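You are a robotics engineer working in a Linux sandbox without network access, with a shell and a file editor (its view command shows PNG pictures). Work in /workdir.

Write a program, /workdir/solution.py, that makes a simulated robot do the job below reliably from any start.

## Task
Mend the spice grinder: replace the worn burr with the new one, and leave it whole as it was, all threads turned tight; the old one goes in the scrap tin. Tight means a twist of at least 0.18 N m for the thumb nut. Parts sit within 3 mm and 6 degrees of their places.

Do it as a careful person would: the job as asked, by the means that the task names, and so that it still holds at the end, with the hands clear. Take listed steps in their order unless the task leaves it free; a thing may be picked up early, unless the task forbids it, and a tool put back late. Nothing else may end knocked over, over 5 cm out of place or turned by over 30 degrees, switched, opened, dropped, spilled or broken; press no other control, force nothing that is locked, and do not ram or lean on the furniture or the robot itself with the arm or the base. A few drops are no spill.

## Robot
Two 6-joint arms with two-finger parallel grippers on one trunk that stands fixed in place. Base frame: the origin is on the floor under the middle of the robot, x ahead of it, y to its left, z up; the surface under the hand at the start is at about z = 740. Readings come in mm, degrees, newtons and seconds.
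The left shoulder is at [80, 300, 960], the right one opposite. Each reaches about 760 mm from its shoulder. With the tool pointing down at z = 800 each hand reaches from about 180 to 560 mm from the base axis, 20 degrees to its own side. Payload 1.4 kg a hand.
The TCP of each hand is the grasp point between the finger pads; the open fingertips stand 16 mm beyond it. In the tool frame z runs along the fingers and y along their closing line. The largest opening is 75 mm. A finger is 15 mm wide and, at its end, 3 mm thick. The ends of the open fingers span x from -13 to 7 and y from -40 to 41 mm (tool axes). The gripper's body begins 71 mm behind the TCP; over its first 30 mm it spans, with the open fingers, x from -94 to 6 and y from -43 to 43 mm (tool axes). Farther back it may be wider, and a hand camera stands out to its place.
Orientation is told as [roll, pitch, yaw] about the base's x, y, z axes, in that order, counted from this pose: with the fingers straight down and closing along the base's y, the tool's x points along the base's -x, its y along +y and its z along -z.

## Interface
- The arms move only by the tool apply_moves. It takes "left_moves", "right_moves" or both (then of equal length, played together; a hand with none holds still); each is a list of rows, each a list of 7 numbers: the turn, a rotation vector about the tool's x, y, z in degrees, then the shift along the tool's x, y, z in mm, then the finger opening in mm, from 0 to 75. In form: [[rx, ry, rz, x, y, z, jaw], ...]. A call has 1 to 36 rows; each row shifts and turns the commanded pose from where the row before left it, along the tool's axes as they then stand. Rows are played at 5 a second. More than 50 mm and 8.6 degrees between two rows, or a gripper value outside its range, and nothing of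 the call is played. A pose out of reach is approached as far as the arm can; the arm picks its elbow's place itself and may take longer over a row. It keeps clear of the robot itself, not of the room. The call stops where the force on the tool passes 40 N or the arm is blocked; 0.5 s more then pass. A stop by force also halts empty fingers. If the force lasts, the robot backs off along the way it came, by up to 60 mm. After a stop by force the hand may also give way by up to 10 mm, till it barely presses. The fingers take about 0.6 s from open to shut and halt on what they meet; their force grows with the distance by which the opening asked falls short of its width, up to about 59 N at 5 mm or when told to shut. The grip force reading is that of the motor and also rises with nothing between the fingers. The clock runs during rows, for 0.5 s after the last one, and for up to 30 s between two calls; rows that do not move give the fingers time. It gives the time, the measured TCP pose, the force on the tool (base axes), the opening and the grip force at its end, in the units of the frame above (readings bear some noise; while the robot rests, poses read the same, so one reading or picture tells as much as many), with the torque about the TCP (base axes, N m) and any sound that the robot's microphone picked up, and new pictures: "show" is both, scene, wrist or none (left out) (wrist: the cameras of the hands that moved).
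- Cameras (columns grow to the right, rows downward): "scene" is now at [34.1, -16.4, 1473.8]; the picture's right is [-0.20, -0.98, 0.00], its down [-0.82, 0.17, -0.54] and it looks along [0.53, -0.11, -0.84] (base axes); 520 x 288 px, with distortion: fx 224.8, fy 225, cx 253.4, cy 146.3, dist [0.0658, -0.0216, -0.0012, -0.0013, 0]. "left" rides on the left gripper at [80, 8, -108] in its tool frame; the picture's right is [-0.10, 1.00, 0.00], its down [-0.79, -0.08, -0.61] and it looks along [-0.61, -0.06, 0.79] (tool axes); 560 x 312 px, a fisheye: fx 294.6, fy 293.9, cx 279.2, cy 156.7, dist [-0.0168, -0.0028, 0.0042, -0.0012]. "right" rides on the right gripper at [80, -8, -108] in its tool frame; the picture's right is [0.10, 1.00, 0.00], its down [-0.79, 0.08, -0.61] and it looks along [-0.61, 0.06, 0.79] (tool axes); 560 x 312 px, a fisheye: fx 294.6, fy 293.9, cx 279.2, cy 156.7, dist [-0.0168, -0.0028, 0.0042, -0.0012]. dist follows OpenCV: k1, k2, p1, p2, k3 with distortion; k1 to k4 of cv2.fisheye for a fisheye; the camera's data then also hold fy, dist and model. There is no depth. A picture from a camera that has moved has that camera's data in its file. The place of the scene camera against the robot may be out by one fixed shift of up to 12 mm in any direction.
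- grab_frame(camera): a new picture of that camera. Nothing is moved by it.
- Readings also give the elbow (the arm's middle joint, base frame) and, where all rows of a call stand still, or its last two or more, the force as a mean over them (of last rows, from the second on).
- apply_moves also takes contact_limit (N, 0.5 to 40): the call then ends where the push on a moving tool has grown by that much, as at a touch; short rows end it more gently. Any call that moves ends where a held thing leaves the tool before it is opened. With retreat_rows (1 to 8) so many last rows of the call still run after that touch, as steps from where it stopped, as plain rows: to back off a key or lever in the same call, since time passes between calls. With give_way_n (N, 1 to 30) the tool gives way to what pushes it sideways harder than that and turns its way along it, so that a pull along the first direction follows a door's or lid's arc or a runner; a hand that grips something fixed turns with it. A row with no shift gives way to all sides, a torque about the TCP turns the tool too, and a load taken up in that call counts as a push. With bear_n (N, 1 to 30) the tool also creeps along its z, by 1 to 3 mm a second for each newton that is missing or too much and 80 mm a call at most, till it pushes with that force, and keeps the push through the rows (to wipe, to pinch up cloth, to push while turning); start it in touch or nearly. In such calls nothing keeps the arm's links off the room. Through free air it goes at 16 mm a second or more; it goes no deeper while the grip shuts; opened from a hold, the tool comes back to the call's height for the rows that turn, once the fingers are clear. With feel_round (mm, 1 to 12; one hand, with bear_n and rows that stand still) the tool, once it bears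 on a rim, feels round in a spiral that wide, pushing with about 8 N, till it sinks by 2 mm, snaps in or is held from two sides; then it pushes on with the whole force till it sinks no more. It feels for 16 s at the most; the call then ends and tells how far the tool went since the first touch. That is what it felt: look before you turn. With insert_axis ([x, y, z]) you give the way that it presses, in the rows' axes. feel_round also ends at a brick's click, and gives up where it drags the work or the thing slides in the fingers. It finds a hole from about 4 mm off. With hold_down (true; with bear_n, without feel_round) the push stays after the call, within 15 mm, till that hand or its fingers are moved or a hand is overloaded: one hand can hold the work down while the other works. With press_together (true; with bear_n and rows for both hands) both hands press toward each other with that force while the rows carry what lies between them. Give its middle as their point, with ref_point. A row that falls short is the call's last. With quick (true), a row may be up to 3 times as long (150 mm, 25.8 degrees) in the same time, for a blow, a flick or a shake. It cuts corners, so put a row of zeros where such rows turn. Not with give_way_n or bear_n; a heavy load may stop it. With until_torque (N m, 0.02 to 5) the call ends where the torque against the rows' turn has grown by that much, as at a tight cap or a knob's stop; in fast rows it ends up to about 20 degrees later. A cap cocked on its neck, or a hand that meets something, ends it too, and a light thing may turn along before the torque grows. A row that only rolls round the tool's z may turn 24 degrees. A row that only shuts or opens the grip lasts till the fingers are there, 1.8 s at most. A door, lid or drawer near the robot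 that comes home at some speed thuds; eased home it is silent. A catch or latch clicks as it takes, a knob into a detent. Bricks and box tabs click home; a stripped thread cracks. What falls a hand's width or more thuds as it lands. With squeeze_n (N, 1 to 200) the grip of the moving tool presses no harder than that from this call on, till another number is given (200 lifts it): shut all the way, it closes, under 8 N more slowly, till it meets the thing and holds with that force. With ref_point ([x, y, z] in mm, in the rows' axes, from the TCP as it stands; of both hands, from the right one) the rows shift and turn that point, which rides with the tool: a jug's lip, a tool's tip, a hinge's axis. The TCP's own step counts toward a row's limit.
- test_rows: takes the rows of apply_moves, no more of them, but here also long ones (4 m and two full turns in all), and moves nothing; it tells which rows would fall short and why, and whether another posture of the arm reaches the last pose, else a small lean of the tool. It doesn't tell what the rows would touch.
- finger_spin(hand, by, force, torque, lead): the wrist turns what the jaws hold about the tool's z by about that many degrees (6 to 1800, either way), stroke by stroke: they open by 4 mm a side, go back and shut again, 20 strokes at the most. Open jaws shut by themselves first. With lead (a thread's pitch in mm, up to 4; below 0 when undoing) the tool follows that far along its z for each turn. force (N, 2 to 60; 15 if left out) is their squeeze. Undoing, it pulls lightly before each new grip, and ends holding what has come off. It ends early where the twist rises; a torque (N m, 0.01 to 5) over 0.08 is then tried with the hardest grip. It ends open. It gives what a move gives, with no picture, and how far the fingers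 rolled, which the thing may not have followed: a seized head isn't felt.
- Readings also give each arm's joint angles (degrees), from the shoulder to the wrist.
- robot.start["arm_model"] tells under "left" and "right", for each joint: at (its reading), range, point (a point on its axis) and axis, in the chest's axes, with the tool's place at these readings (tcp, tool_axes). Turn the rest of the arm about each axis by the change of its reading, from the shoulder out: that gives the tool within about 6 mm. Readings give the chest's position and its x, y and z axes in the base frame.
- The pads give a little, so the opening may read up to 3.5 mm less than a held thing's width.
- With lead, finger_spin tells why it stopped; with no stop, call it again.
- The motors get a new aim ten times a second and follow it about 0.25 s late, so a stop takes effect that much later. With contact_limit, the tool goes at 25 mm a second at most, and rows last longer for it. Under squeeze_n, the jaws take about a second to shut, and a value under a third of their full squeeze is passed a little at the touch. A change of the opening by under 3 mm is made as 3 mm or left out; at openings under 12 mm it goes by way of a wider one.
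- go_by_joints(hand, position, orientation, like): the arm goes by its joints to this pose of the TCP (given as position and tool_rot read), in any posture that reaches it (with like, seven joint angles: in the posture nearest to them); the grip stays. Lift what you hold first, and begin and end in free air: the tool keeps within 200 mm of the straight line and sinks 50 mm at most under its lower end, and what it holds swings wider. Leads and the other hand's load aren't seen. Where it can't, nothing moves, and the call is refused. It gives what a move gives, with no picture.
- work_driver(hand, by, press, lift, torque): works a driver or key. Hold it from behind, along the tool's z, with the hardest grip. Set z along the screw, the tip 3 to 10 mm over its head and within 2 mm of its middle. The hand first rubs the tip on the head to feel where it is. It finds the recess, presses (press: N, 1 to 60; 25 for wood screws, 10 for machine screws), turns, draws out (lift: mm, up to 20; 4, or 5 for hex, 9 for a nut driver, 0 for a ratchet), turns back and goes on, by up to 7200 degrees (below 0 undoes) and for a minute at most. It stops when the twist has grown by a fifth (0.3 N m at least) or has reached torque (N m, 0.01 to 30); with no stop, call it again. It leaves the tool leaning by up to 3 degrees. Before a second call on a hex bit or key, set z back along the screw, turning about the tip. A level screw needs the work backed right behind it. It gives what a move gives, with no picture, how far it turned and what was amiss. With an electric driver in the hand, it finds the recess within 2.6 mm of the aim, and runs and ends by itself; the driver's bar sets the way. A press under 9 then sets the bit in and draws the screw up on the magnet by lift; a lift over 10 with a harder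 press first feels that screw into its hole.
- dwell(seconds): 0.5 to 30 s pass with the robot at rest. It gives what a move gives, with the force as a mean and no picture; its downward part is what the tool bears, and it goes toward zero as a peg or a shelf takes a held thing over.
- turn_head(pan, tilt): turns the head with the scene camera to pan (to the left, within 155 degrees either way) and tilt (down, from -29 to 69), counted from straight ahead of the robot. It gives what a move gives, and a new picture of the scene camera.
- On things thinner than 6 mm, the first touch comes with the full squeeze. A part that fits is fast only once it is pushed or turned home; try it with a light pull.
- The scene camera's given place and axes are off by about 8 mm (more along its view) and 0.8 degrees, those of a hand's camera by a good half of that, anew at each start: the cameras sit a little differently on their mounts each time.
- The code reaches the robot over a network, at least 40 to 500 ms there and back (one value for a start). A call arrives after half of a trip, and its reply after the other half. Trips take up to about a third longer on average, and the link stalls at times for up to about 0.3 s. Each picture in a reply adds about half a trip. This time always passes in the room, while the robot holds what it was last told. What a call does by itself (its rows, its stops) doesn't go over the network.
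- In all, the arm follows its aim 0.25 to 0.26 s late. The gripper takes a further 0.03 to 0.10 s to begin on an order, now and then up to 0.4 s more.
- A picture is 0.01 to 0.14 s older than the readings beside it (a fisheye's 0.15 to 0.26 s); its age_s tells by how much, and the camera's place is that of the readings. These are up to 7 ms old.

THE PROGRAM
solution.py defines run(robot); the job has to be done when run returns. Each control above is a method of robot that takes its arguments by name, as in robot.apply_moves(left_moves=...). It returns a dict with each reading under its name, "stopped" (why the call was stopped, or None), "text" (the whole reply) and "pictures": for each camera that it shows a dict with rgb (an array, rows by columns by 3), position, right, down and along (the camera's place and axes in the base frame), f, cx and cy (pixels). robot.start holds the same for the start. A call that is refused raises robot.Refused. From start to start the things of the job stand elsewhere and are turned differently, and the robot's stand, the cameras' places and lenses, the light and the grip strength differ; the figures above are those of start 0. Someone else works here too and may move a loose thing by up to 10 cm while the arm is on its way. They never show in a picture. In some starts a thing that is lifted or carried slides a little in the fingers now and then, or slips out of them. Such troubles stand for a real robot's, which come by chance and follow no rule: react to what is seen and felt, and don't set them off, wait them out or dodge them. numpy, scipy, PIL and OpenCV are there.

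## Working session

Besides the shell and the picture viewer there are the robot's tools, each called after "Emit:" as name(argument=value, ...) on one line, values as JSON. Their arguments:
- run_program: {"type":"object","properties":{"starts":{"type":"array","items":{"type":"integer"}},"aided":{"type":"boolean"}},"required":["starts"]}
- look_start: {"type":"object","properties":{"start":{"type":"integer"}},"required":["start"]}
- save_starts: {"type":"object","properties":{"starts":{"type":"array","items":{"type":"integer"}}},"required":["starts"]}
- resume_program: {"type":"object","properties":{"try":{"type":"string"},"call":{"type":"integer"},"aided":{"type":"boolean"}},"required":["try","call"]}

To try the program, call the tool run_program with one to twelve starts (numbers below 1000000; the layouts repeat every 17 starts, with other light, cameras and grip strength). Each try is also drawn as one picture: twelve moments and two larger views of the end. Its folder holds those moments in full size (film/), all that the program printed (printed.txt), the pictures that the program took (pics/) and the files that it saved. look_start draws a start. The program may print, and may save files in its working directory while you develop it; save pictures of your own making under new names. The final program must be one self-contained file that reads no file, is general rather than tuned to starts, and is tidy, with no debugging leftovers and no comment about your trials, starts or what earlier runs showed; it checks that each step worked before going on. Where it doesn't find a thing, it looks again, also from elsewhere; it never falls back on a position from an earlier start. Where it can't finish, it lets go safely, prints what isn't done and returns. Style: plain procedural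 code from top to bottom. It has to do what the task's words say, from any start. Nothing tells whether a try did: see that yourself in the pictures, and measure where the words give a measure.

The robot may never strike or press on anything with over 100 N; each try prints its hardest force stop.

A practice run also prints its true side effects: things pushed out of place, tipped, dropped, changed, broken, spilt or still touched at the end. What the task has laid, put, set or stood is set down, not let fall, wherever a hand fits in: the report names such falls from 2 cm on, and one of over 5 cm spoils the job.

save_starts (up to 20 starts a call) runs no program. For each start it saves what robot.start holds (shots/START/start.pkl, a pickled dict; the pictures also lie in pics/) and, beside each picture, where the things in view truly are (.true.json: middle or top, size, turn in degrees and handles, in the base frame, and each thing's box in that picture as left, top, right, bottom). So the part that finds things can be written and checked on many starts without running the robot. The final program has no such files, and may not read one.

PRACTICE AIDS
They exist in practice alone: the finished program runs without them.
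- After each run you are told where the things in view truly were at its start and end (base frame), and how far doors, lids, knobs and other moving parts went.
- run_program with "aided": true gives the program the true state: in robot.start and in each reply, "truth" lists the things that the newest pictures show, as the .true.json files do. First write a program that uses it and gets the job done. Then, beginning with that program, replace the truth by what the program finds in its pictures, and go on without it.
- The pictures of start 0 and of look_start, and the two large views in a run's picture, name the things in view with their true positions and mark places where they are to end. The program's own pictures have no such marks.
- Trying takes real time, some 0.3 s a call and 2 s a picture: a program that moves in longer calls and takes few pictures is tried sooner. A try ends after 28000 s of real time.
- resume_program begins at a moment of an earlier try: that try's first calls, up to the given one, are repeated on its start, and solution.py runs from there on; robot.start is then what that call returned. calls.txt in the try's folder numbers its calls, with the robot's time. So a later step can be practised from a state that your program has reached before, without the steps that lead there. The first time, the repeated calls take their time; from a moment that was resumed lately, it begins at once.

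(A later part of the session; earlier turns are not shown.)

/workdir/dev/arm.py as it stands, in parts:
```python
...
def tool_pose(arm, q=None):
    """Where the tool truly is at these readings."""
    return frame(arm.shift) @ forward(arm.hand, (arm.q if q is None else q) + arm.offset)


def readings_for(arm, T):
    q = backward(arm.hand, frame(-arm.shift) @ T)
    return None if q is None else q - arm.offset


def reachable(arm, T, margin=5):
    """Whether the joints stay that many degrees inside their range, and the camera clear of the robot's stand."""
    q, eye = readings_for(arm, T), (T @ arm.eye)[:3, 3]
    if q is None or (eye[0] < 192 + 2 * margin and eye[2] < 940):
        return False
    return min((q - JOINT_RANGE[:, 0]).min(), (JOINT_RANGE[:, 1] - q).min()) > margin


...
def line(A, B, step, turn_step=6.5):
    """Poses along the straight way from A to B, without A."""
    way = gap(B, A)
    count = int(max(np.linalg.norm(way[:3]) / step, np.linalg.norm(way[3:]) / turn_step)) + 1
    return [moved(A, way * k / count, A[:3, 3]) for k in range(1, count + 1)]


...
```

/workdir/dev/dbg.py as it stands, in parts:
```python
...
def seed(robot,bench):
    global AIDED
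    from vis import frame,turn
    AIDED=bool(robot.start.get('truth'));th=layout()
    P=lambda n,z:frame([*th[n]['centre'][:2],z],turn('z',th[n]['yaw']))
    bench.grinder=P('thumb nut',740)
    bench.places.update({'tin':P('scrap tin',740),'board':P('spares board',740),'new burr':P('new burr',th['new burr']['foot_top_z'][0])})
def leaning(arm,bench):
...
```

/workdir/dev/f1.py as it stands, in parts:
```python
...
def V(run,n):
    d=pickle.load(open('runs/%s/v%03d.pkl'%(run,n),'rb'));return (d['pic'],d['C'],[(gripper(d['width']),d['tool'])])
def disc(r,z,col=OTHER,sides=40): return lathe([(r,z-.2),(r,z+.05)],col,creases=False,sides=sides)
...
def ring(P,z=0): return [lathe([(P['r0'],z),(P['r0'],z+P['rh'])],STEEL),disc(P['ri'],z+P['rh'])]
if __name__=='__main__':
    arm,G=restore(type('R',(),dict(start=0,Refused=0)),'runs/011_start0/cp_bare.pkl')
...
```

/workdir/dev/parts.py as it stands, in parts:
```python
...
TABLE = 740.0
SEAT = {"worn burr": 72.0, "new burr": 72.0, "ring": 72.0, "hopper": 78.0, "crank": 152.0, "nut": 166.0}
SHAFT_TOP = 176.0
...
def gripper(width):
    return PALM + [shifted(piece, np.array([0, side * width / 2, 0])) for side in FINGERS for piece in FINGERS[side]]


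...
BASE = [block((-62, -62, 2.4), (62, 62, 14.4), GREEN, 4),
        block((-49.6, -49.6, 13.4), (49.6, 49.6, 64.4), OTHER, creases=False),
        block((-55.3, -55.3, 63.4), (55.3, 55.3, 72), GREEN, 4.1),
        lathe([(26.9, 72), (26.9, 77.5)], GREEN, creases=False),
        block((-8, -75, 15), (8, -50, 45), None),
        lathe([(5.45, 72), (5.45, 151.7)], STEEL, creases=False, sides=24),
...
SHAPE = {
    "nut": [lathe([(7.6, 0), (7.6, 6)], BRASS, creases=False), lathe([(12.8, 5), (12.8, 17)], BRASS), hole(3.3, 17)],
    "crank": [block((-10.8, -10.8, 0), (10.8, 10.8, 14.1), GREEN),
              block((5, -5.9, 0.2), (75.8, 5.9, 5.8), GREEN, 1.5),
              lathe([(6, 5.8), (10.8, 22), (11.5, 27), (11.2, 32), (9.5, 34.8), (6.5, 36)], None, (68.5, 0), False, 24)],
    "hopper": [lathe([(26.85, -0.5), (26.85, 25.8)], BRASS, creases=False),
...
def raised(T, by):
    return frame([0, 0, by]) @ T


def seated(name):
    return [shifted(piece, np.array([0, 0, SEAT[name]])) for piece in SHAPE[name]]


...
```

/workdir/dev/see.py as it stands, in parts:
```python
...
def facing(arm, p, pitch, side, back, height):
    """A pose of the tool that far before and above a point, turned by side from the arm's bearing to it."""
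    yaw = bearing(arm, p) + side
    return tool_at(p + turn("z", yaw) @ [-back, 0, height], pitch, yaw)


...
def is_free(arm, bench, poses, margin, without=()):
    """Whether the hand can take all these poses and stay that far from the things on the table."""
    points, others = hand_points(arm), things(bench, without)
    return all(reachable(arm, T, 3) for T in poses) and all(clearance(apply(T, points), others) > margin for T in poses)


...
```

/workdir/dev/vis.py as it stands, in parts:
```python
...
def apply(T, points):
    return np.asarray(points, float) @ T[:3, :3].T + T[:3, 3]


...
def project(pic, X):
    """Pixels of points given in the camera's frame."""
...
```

```bash
cd /workdir/dev
cat > c1.py <<'E'
import sys,glob,pickle,json,os
from see import *
def V(run,n):
    d=pickle.load(open('%s/v%03d.pkl'%(run,n),'rb'));pic={k:v for k,v in d['pic'].items() if not isinstance(k,tuple)}
    return (pic,d['C'],[(gripper(d['width']),d['tool'])]),d
def cover(view,solids,T):
    pic,C=view[:2];m=np.zeros(pic['rgb'].shape[:2],np.uint8)
    for s in solids:
        X=apply(inv(C)@T,np.vstack([s['a']+(s['b']-s['a'])*k for k in (0,.5,1)]));X=X[X[:,2]>5]
        if len(X)>2: cv2.fillConvexPoly(m,cv2.convexHull((project(pic,X)*16).astype(np.int32)),1,shift=4)
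    return m
def table_colour(view):
    pic,C=view[:2]
    g=np.array([[x,y,740] for x in range(300,580,8) for y in range(-450,200,8)],float)
    X=apply(inv(C),g);uv=project(pic,X).round().astype(int);ok=(X[:,2]>20)&(uv>=0).all(1)&(uv<[560,312]).all(1)
    uv=uv[ok];uv=uv[cover(view,*view[2][0])[uv[:,1],uv[:,0]]==0]
    return np.median(pic['rgb'][uv[:,1],uv[:,0]],axis=0),uv
M=np.array([[1/3,1/3,1/3],[1,-1,0],[0,1,-1]])
def feat(view):
    t,uv=table_colour(view)
    return (np.log(cv2.GaussianBlur(view[0]['rgb'].astype(np.float32),(0,0),0.8)+10)-np.log(t+10))@M.T,uv,t
if __name__=='__main__':
    D={}
    for run in sorted(glob.glob('/workdir/runs/013_start*')):
        for f in glob.glob(run+'/cp_*.pkl'):
            n,N,arm,(bench,)=pickle.load(open(f,'rb'));step=os.path.basename(f)[3:-4]
            if step in('low','stud'): continue
            for k in (range(N[0]-4,N[0]+1) if step=='unscrew' else [N[0],N[0]+1]):
                if not os.path.exists('%s/v%03d.pkl'%(run,k)): continue
                view,d=V(run,k);F,uv,t=feat(view)
                if len(uv)<200: continue
                items={nm:(SHAPE[nm],T) for nm,T in bench.places.items()}
                for nm in bench.fitted: items[nm]=(seated(nm),bench.grinder)
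                items['base']=(BASE,bench.grinder)
                ms={nm:cover(view,*it) for nm,it in items.items()};hand=cv2.dilate(cover(view,*view[2][0]),np.ones((7,7)))
                for nm,m in ms.items():
                    if nm in bench.fitted and nm not in ('hopper',bench.fitted[-1]): continue
                    oth=sum(ms[o] for o in ms if o!=nm and not(o=='board' and nm=='new burr') and not (o=='base' and nm in bench.fitted and nm!='hopper'))+hand
                    mm=(cv2.erode(m,np.ones((5,5)))>0)&(oth==0)
                    if nm=='base': mm&=cv2.erode(cover(view,BASE[2:3],bench.grinder),np.ones((5,5)))>0
                    if mm.sum()>60: D.setdefault(nm,[]).append((run[-3:],F[mm][np.random.randint(0,mm.sum(),150)]))
                allm=cv2.dilate(sum(ms.values())+hand,np.ones((7,7)));uv=uv[allm[uv[:,1],uv[:,0]]==0]
                D.setdefault('table',[]).append((run[-3:],F[uv[:,1],uv[:,0]][np.random.randint(0,len(uv),150)]))
                if step=='unscrew' and k==N[0]: print(run[-3:],t)
    pickle.dump(D,open('/tmp/D.pkl','wb'))
    img=np.zeros((700,1400,3),np.uint8)+255
    cols=dict(table=(120,120,200),base=(0,160,0),crank=(0,255,120),nut=(0,200,255),hopper=(0,130,255),ring=(255,100,0),tin=(0,0,255),board=(200,0,200));cols['new burr']=(255,200,0);cols['worn burr']=(0,0,0)
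    for nm,l in D.items():
        A=np.vstack([x[1] for x in l]);print(nm,len(l),np.percentile(A,[10,50,90],axis=0).T.round(2).tolist())
        for p in A[np.random.randint(0,len(A),1500)]:
            cv2.circle(img,(int(350+p[1]*250),int(350-p[2]*350)),1,cols[nm],-1);cv2.circle(img,(int(1050+p[1]*250),int(300-p[0]*250)),1,cols[nm],-1)
    for i,(nm,c) in enumerate(cols.items()): cv2.putText(img,nm,(5,20+18*i),0,.55,c,2)
    cv2.imwrite('/tmp/a.png',img)
E
python c1.py
```

```text
rt0 [128.  87.  53.]
t10 [113.  75.  46.]
t14 [116.  77.  48.]
rt2 [130.  91.  58.]
rt4 [131.  87.  54.]
rt5 [135.  88.  53.]
rt8 [134.  89.  56.]
rt9 [137.  92.  57.]
board 82 [[0.35, 0.71, 0.84], [-0.27, -0.21, -0.13], [-0.18, -0.09, 0.01]]
new burr 60 [[0.01, 0.48, 0.77], [-0.31, -0.26, -0.19], [-0.32, -0.25, -0.14]]
ring 27 [[-0.82, -0.31, 0.15], [-0.35, -0.2, 0.01], [-0.24, -0.16, 0.03]]
base 109 [[-0.96, -0.51, -0.22], [-0.57, -0.5, -0.3], [-0.28, -0.22, -0.09]]
table 125 [[-0.11, 0.05, 0.22], [-0.04, -0.01, 0.03], [-0.04, 0.01, 0.06]]
tin 91 [[-0.8, -0.41, -0.1], [0.41, 0.78, 0.92], [-0.23, -0.14, -0.02]]
nut 69 [[-0.8, -0.33, -0.02], [-0.11, -0.05, 0.2], [0.2, 0.38, 0.77]]
crank 42 [[-1.05, -0.34, 0.41], [-0.5, -0.2, 0.04], [-0.22, -0.04, 0.2]]
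hopper 90 [[-1.06, -0.68, -0.26], [-0.04, 0.08, 0.22], [0.32, 0.62, 0.83]]
worn burr 7 [[-1.35, -1.05, -0.68], [-0.31, -0.04, 0.01], [-0.16, -0.01, 0.09]]
numpy/_core/fromnumeric.py:3860: RuntimeWarning: Mean of empty slice.
  return _methods._mean(a, axis=axis, dtype=dtype,
numpy/_core/_methods.py:136: RuntimeWarning: invalid value encountered in divide
  ret = um.true_divide(
```

View /tmp/a.png

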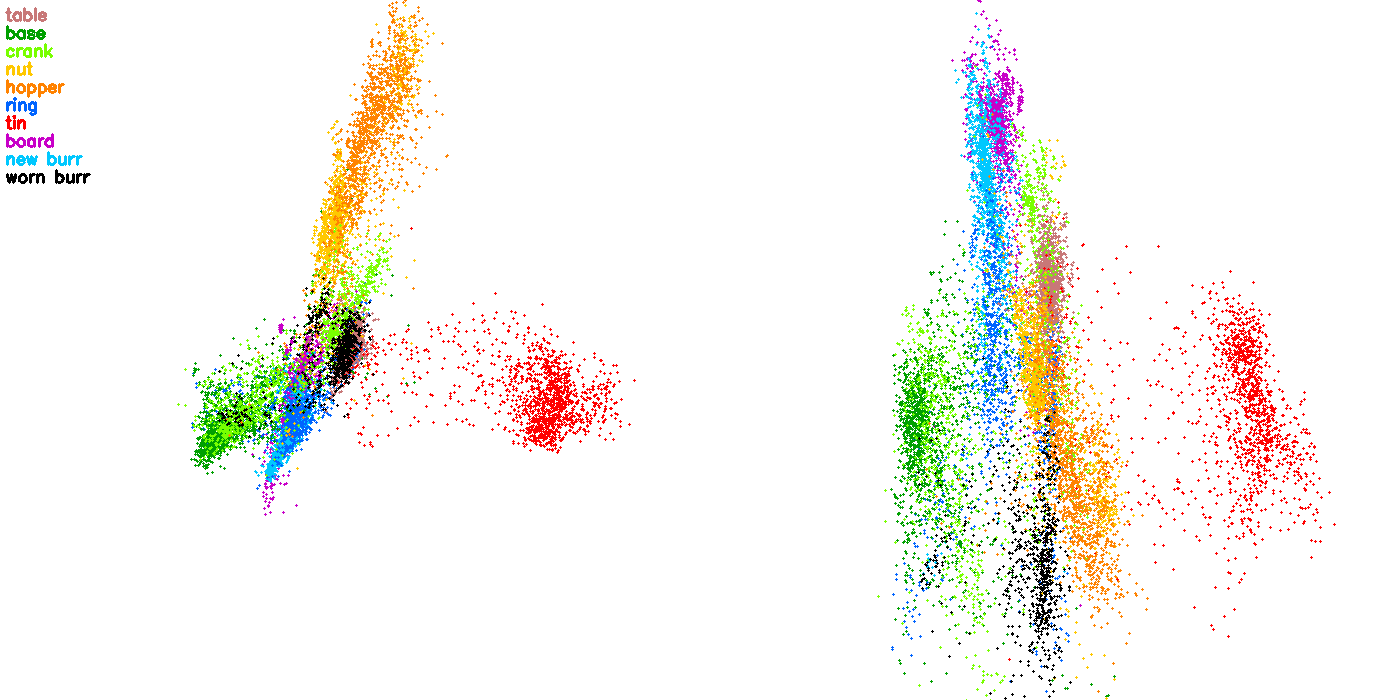

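```bash
cd /workdir/runs; grep -h '^arm' 013_start*/log.txt | cut -c1-190; grep -h '^mount 4' 013_start*/log.txt; for s in 5 9; do grep -E 'spot' 013_start$s/log.txt; tail -3 013_start$s/log.txt | cut -c1-200; done; cd ../dev; python - <<E
from see import *
import pickle,glob
for s in range(17):
    st=pickle.load(open('/workdir/shots/%d/start.pkl'%s,'rb'));print(s,st['right_position'],st['left_position'],end=' | ')
for s in (5,9):
    n,N,arm,(bench,)=pickle.load(open('/workdir/runs/013_start%d/cp_new_burr.pkl'%s,'rb'))
    print(arm.q,tool_pose(arm)[:3,3],[reachable(arm,raised(tool_pose(arm),z),3) for z in range(0,200,20)])
    for stance in ((25, 25, 40, 70), (25, -25, 40, 70), (45, 0, 40, 50)):
        goal = facing(arm, bench.places["new burr"][:3, 3], *stance);print(goal[:3,3],readings_for(arm,goal),is_free(arm,bench,[goal],10),[reachable(arm,raised(goal,z),3) for z in range(0,200,20)])
E
```

```text
arm [   0.     -0.08   -0.28   -6.39   -0.64    0.88    0.     -0.      0.94  423.68 -256.29 -115.76] [0.82 0.45 1.6  0.96 1.26 1.51]
arm [  -0.     -0.59    1.33    0.32   -1.3    -2.36    0.      0.      2.68  439.03 -209.54 -141.24] [0.54 0.78 1.39 1.29 2.07 1.93]
arm [   0.     -0.18    0.27    1.15   -0.1    -1.48    0.     -0.      1.56  500.47 -137.2  -120.33] [1.03 0.55 2.55 1.53 2.54 1.96 1.75 1.77]
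arm [   0.01   -0.35    0.57    0.17    0.74   -4.71    0.     -0.      2.08  543.17 -261.38 -121.  ] [2.43 0.91 4.66 1.53 2.99 0.88 2.08 3.37]
arm [   0.01   -0.32    0.44   -1.36   -0.08   -3.01    0.      0.      1.79  497.44 -268.24  -90.32] [2.24 0.81 1.62 1.17 2.01 2.11 1.7  1.42 2.96]
arm [  -0.     -0.34    0.86   -0.5    -1.04   -0.73    0.     -0.      1.57  480.66 -163.96 -108.37] [1.08 0.75 2.89 1.33 2.84 1.87 2.5  2.21]
arm [   0.01   -0.61    0.55   -3.85    0.53   -5.46    0.      0.      1.42  483.62 -208.04 -125.17] [0.86 0.75 2.18 0.75 2.27 1.46 2.93 1.98]
arm [   0.01   -0.34    0.67    3.72   -2.32    0.9    -0.      0.      2.51  483.67 -155.1   -72.3 ] [1.65 0.63 2.28 1.97 1.92 1.11 1.69 1.33 2.65]
mount 47.6 0.71 [-0.43 -5.75 -2.69 -0.21 -0.07  0.24]
mount 48.0 0.77 [ 1.91 -3.77 -9.53 -0.17 -0.04 -0.21]
mount 48.0 0.73 [ 1.38  0.66  6.26 -0.29  0.16 -0.58]
mount 48.3 0.76 [ 0.12 -0.73 -2.18  0.13  0.52 -0.3 ]
mount 48.0 0.79 [-3.98  0.08 10.37 -0.03  0.12 -0.26]
mount 47.5 0.75 [-2.32 -2.47  5.83 -0.34  0.3   0.18]
mount 47.9 0.7 [ 0.86  1.64  0.67 -0.23 -0.04  0.03]
mount 48.2 0.74 [-6.89 -0.46 13.1  -0.08  0.09 -0.26]
  spot [374.08 -36.46 740.  ] 48.26378854887704
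  spot [ 373.78 -496.07  740.  ] 45.97025382570706
  spot [ 389.2  -276.98  740.  ] 36.635154975644184
  spot [ 458.58 -549.06  740.  ] 42.75206731152853
458.1 in tin w 31.5 33.4 F [0.91, 1.42, 2.67] T [-0.09, 0.07, 0.02]  base [474, -164, 828] y-109 t0
===== new burr t 461.8 view 48 bias [ 0.01 -0.14 -0.27  0.41  0.09  0.33]
CHECKPOINT new_burr call 249
  spot [404.72 -10.75 740.  ] 46.40922597023254
  spot [ 373.78 -496.07  740.  ] 45.65363765431022
  spot [ 474.99 -520.65  740.  ] 46.32329628113882
  spot [ 386.79 -254.07  740.  ] 38.242016650361194
459.9 in tin w 31.9 33.5 F [-6.42, -7.33, 1.64] T [-0.03, 0.02, -0.04]  base [478, -159, 828] y-73 t0 | worn burr [529, 188, 756] y-46 t1
===== new burr t 464.0 view 50 bias [-0.02  1.21 -0.27  0.05  0.23 -0.06]
CHECKPOINT new_burr call 249
0 [302.2, -302.9, 882.3] [397.1, 297.1, 883.2] | 1 [397.2, -304.1, 883.3] [397.4, 300.5, 882.9] | 2 [229.8, -610.7, 877.7] [397.7, 299.0, 883.1] | 3 [397.1, -299.7, 883.1] [395.2, 296.2, 890.0] | 4 [220.9, -615.2, 878.3] [397.5, 303.5, 882.9] | 5 [305.8, -304.2, 882.8] [396.5, 300.1, 886.9] | 6 [306.0, -302.5, 882.7] [397.9, 302.9, 883.1] | 7 [397.0, -299.8, 883.0] [397.2, 299.5, 883.0] | 8 [305.4, -301.5, 882.2] [397.1, 298.0, 883.3] | 9 [396.8, -304.0, 883.1] [396.4, 303.9, 883.0] | 10 [497.4, -300.5, 872.7] [396.3, 302.6, 885.1] | 11 [396.9, -301.4, 882.4] [398.2, 303.6, 883.5] | 12 [220.7, -610.2, 885.8] [396.7, 305.3, 883.0] | 13 [396.4, -305.1, 883.2] [397.4, 304.5, 888.1] | 14 [397.1, -299.7, 882.8] [397.2, 301.5, 882.7] | 15 [223.4, -616.0, 884.8] [397.2, 297.9, 882.9] | 16 [306.0, -300.2, 882.3] [396.7, 303.3, 882.7] | [44.4  76.69 29.24 23.38 91.06  0.95] [552.73 177.91 827.24] [np.True_, np.True_, False, False, False, False, False, False, False, False]
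[ 409.15 -445.45  820.  ] [-24.7   22.15 117.66  18.11  78.97 -26.56] True [np.True_, np.True_, np.True_, np.True_, np.True_, np.True_, np.True_, np.True_, np.True_, np.True_]
[ 420.74 -413.69  820.  ] [-14.91  22.21 117.55  18.25 103.29  28.48] True [np.True_, np.True_, np.True_, np.True_, np.True_, np.True_, np.True_, np.True_, np.True_, np.True_]
[ 411.43 -428.28  800.  ] [-19.75  17.71 143.57 -26.31  91.25   0.94] True [np.True_, np.True_, np.True_, np.True_, np.True_, np.True_, np.True_, np.True_, np.True_, np.True_]
[48.86 74.04 27.84 27.65 93.57  0.55] [520.82 195.03 842.83] [np.True_, np.False_, False, False, False, False, False, False, False, False]
[ 384.21 -430.12  820.  ] [-24.57  13.25 129.18  11.62  79.94 -28.96] True [np.True_, np.True_, np.True_, np.True_, np.True_, np.True_, np.True_, np.True_, np.True_, np.True_]
[ 395.27 -398.17  820.  ] [-13.29  13.29 129.12  11.72 104.82  27.5 ] True [np.True_, np.True_, np.True_, np.True_, np.True_, np.True_, np.True_, np.True_, np.True_, np.True_]
[ 386.2  -412.92  800.  ] [-18.88   9.33 154.4  -32.78  92.48  -0.74] True [np.True_, np.True_, np.True_, np.True_, np.True_, np.True_, np.True_, np.True_, np.True_, np.True_]
```

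```bash
cd /workdir/dev; python - <<E
import json,glob,numpy as np,cv2
ims=[]
for s in range(17):
    th={}
    for f in glob.glob('/workdir/shots/%d/pics/*.true.json'%s):
        for x in json.load(open(f))['things']:
            if 'centre' in x: th.setdefault(x['name'],x)
    if s==0: print(th['spice grinder leaflet'],th['scrap tin'],th['spares board'],sep='\n')
    im=np.zeros((260,310,3),np.uint8)+255
    P=lambda p:(int(130-p[1]*.27),int(250-p[0]*.27))
    for n,c in(('spice grinder leaflet',(255,0,0)),('scrap tin',(0,0,255)),('spares board',(0,160,200)),('new burr',(0,0,0)),('thumb nut',(0,140,0))):
        x=th[n];a=np.radians(x['yaw']);R=np.array([[np.cos(a),-np.sin(a)],[np.sin(a),np.cos(a)]]);sz=np.array(x['size'][:2] if n!='thumb nut' else [124,124])/2
        cv2.polylines(im,[np.array([P(x['centre'][:2]+R@(sz*k)) for k in([1,1],[1,-1],[-1,-1],[-1,1])])],True,c)
        if n in('scrap tin','new burr'): cv2.line(im,P((60,-300)),P(x['centre']),(200,200,200))
    cv2.circle(im,P((60,-300)),int(480*.27),(220,220,220));cv2.circle(im,P((397,300)),12,(0,0,0));cv2.putText(im,str(s),(3,14),0,.5,(0,0,0));ims.append(im)
ims.append(ims[0]*0)
cv2.imwrite('/tmp/a.png',np.vstack([np.hstack(ims[i:i+6]) for i in range(0,18,6)]))
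E
```

```text
{'name': 'spice grinder leaflet', 'centre': [708.0, -267.0, 873.0], 'size': [420.0, 193.0, 265.0], 'yaw': -91.0, 'tilt': 0, 'foot_top_z': [740.0, 1005.0], 'box': [221, 30, 337, 124]}
{'name': 'scrap tin', 'centre': [545.0, 88.0, 754.0], 'size': [110.0, 90.0, 28.0], 'yaw': -108.0, 'tilt': 0, 'foot_top_z': [740.0, 768.0], 'box': [180, 129, 214, 155]}
{'name': 'spares board', 'centre': [454.0, -485.0, 745.0], 'size': [100.0, 110.0, 10.0], 'yaw': -86.0, 'tilt': 0, 'foot_top_z': [740.0, 750.0], 'box': [348, 128, 363, 149]}Traceback (most recent call last):
  File "<stdin>", line 12, in <module>
KeyError: 'spice grinder leaflet'
```

View /tmp/a.png

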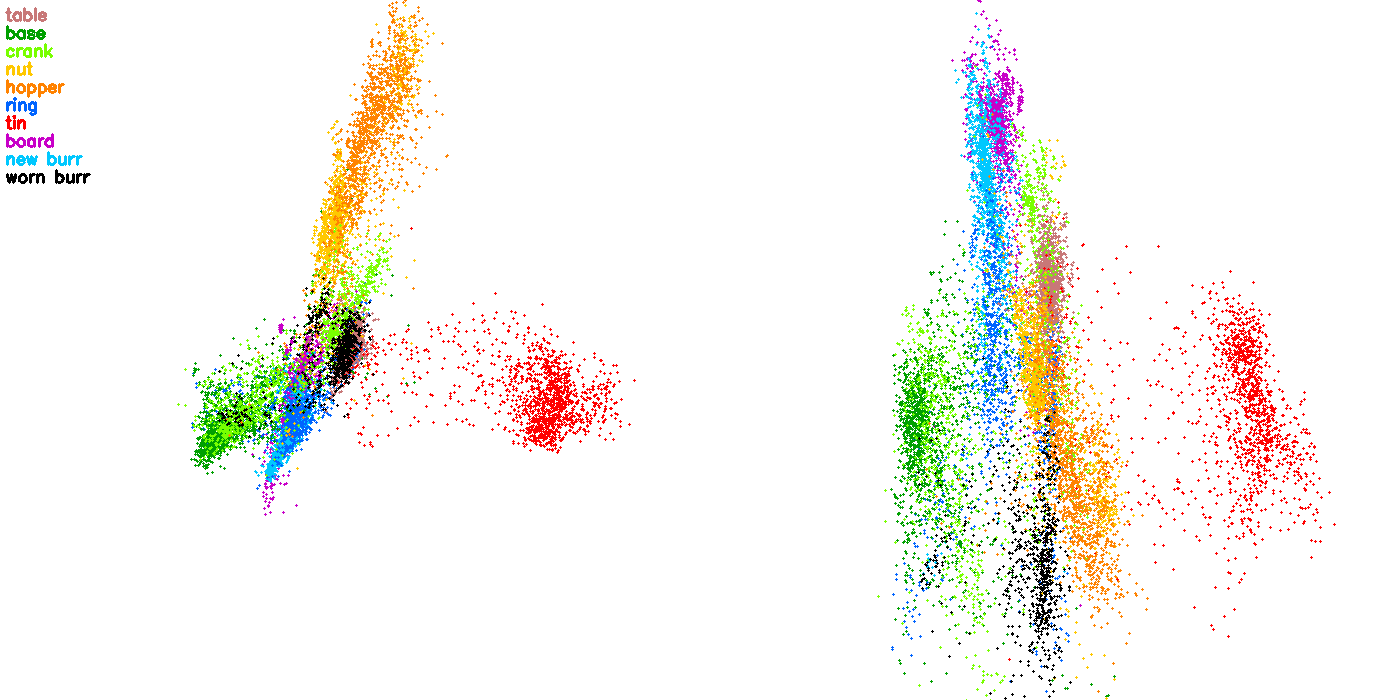

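```bash
cd /workdir/dev; python - <<E
import json,glob,numpy as np,cv2
ims=[]
for s in range(17):
    th={}
    for f in glob.glob('/workdir/shots/%d/pics/*.true.json'%s):
        for x in json.load(open(f))['things']:
            if 'centre' in x: th.setdefault(x['name'],x)
    im=np.zeros((260,290,3),np.uint8)+255
    P=lambda p:(int(100-p[1]*.27),int(250-p[0]*.27))
    for n,c in(('spice grinder leaflet',(255,0,0)),('scrap tin',(0,0,255)),('spares board',(0,160,200)),('new burr',(0,0,0)),('thumb nut',(0,140,0))):
        if n not in th: print(s,n,[k for k in th]);continue
        x=th[n];a=np.radians(x['yaw']);R=np.array([[np.cos(a),-np.sin(a)],[np.sin(a),np.cos(a)]]);sz=np.array(x['size'][:2] if n!='thumb nut' else [124,124])/2
        cv2.polylines(im,[np.array([P(x['centre'][:2]+R@(sz*k)) for k in([1,1],[1,-1],[-1,-1],[-1,1])])],True,c)
        if n in('scrap tin','new burr'): cv2.line(im,P((60,-300)),P(x['centre']),(200,200,200))
    cv2.circle(im,P((60,-300)),int(480*.27),(220,220,220));cv2.circle(im,P((397,300)),12,(0,0,0));cv2.putText(im,str(s),(3,14),0,.5,(0,0,0));ims.append(im)
ims.append(ims[0]*0)
cv2.imwrite('/tmp/a.png',np.vstack([np.hstack(ims[i:i+6]) for i in range(0,18,6)]))
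E
```

```text
2 spice grinder leaflet ['spice grinder base', 'new burr', 'brass hopper', 'grinder crank', 'thumb nut', 'scrap tin', 'spares board']
3 spice grinder leaflet ['spice grinder base', 'new burr', 'grinding ring', 'brass hopper', 'grinder crank', 'thumb nut', 'spares board', 'scrap tin']
4 spice grinder leaflet ['spice grinder base', 'new burr', 'grinding ring', 'brass hopper', 'grinder crank', 'thumb nut', 'scrap tin', 'spares board']
6 spice grinder leaflet ['spice grinder base', 'new burr', 'grinding ring', 'brass hopper', 'grinder crank', 'thumb nut', 'scrap tin', 'spares board']
8 spice grinder leaflet ['spice grinder base', 'new burr', 'grinding ring', 'brass hopper', 'grinder crank', 'thumb nut', 'spares board', 'scrap tin']
9 spice grinder leaflet ['spice grinder base', 'new burr', 'grinding ring', 'brass hopper', 'grinder crank', 'thumb nut', 'spares board', 'scrap tin']
12 spice grinder leaflet ['spice grinder base', 'new burr', 'grinding ring', 'brass hopper', 'grinder crank', 'thumb nut', 'worn burr', 'scrap tin', 'spares board']
14 spice grinder leaflet ['spice grinder base', 'new burr', 'grinding ring', 'brass hopper', 'grinder crank', 'thumb nut', 'spares board', 'scrap tin']
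15 spice grinder leaflet ['spice grinder base', 'new burr', 'grinding ring', 'brass hopper', 'grinder crank', 'thumb nut', 'scrap tin', 'spares board']
16 spice grinder leaflet ['spice grinder base', 'new burr', 'grinding ring', 'brass hopper', 'grinder crank', 'thumb nut', 'scrap tin', 'spares board']
```

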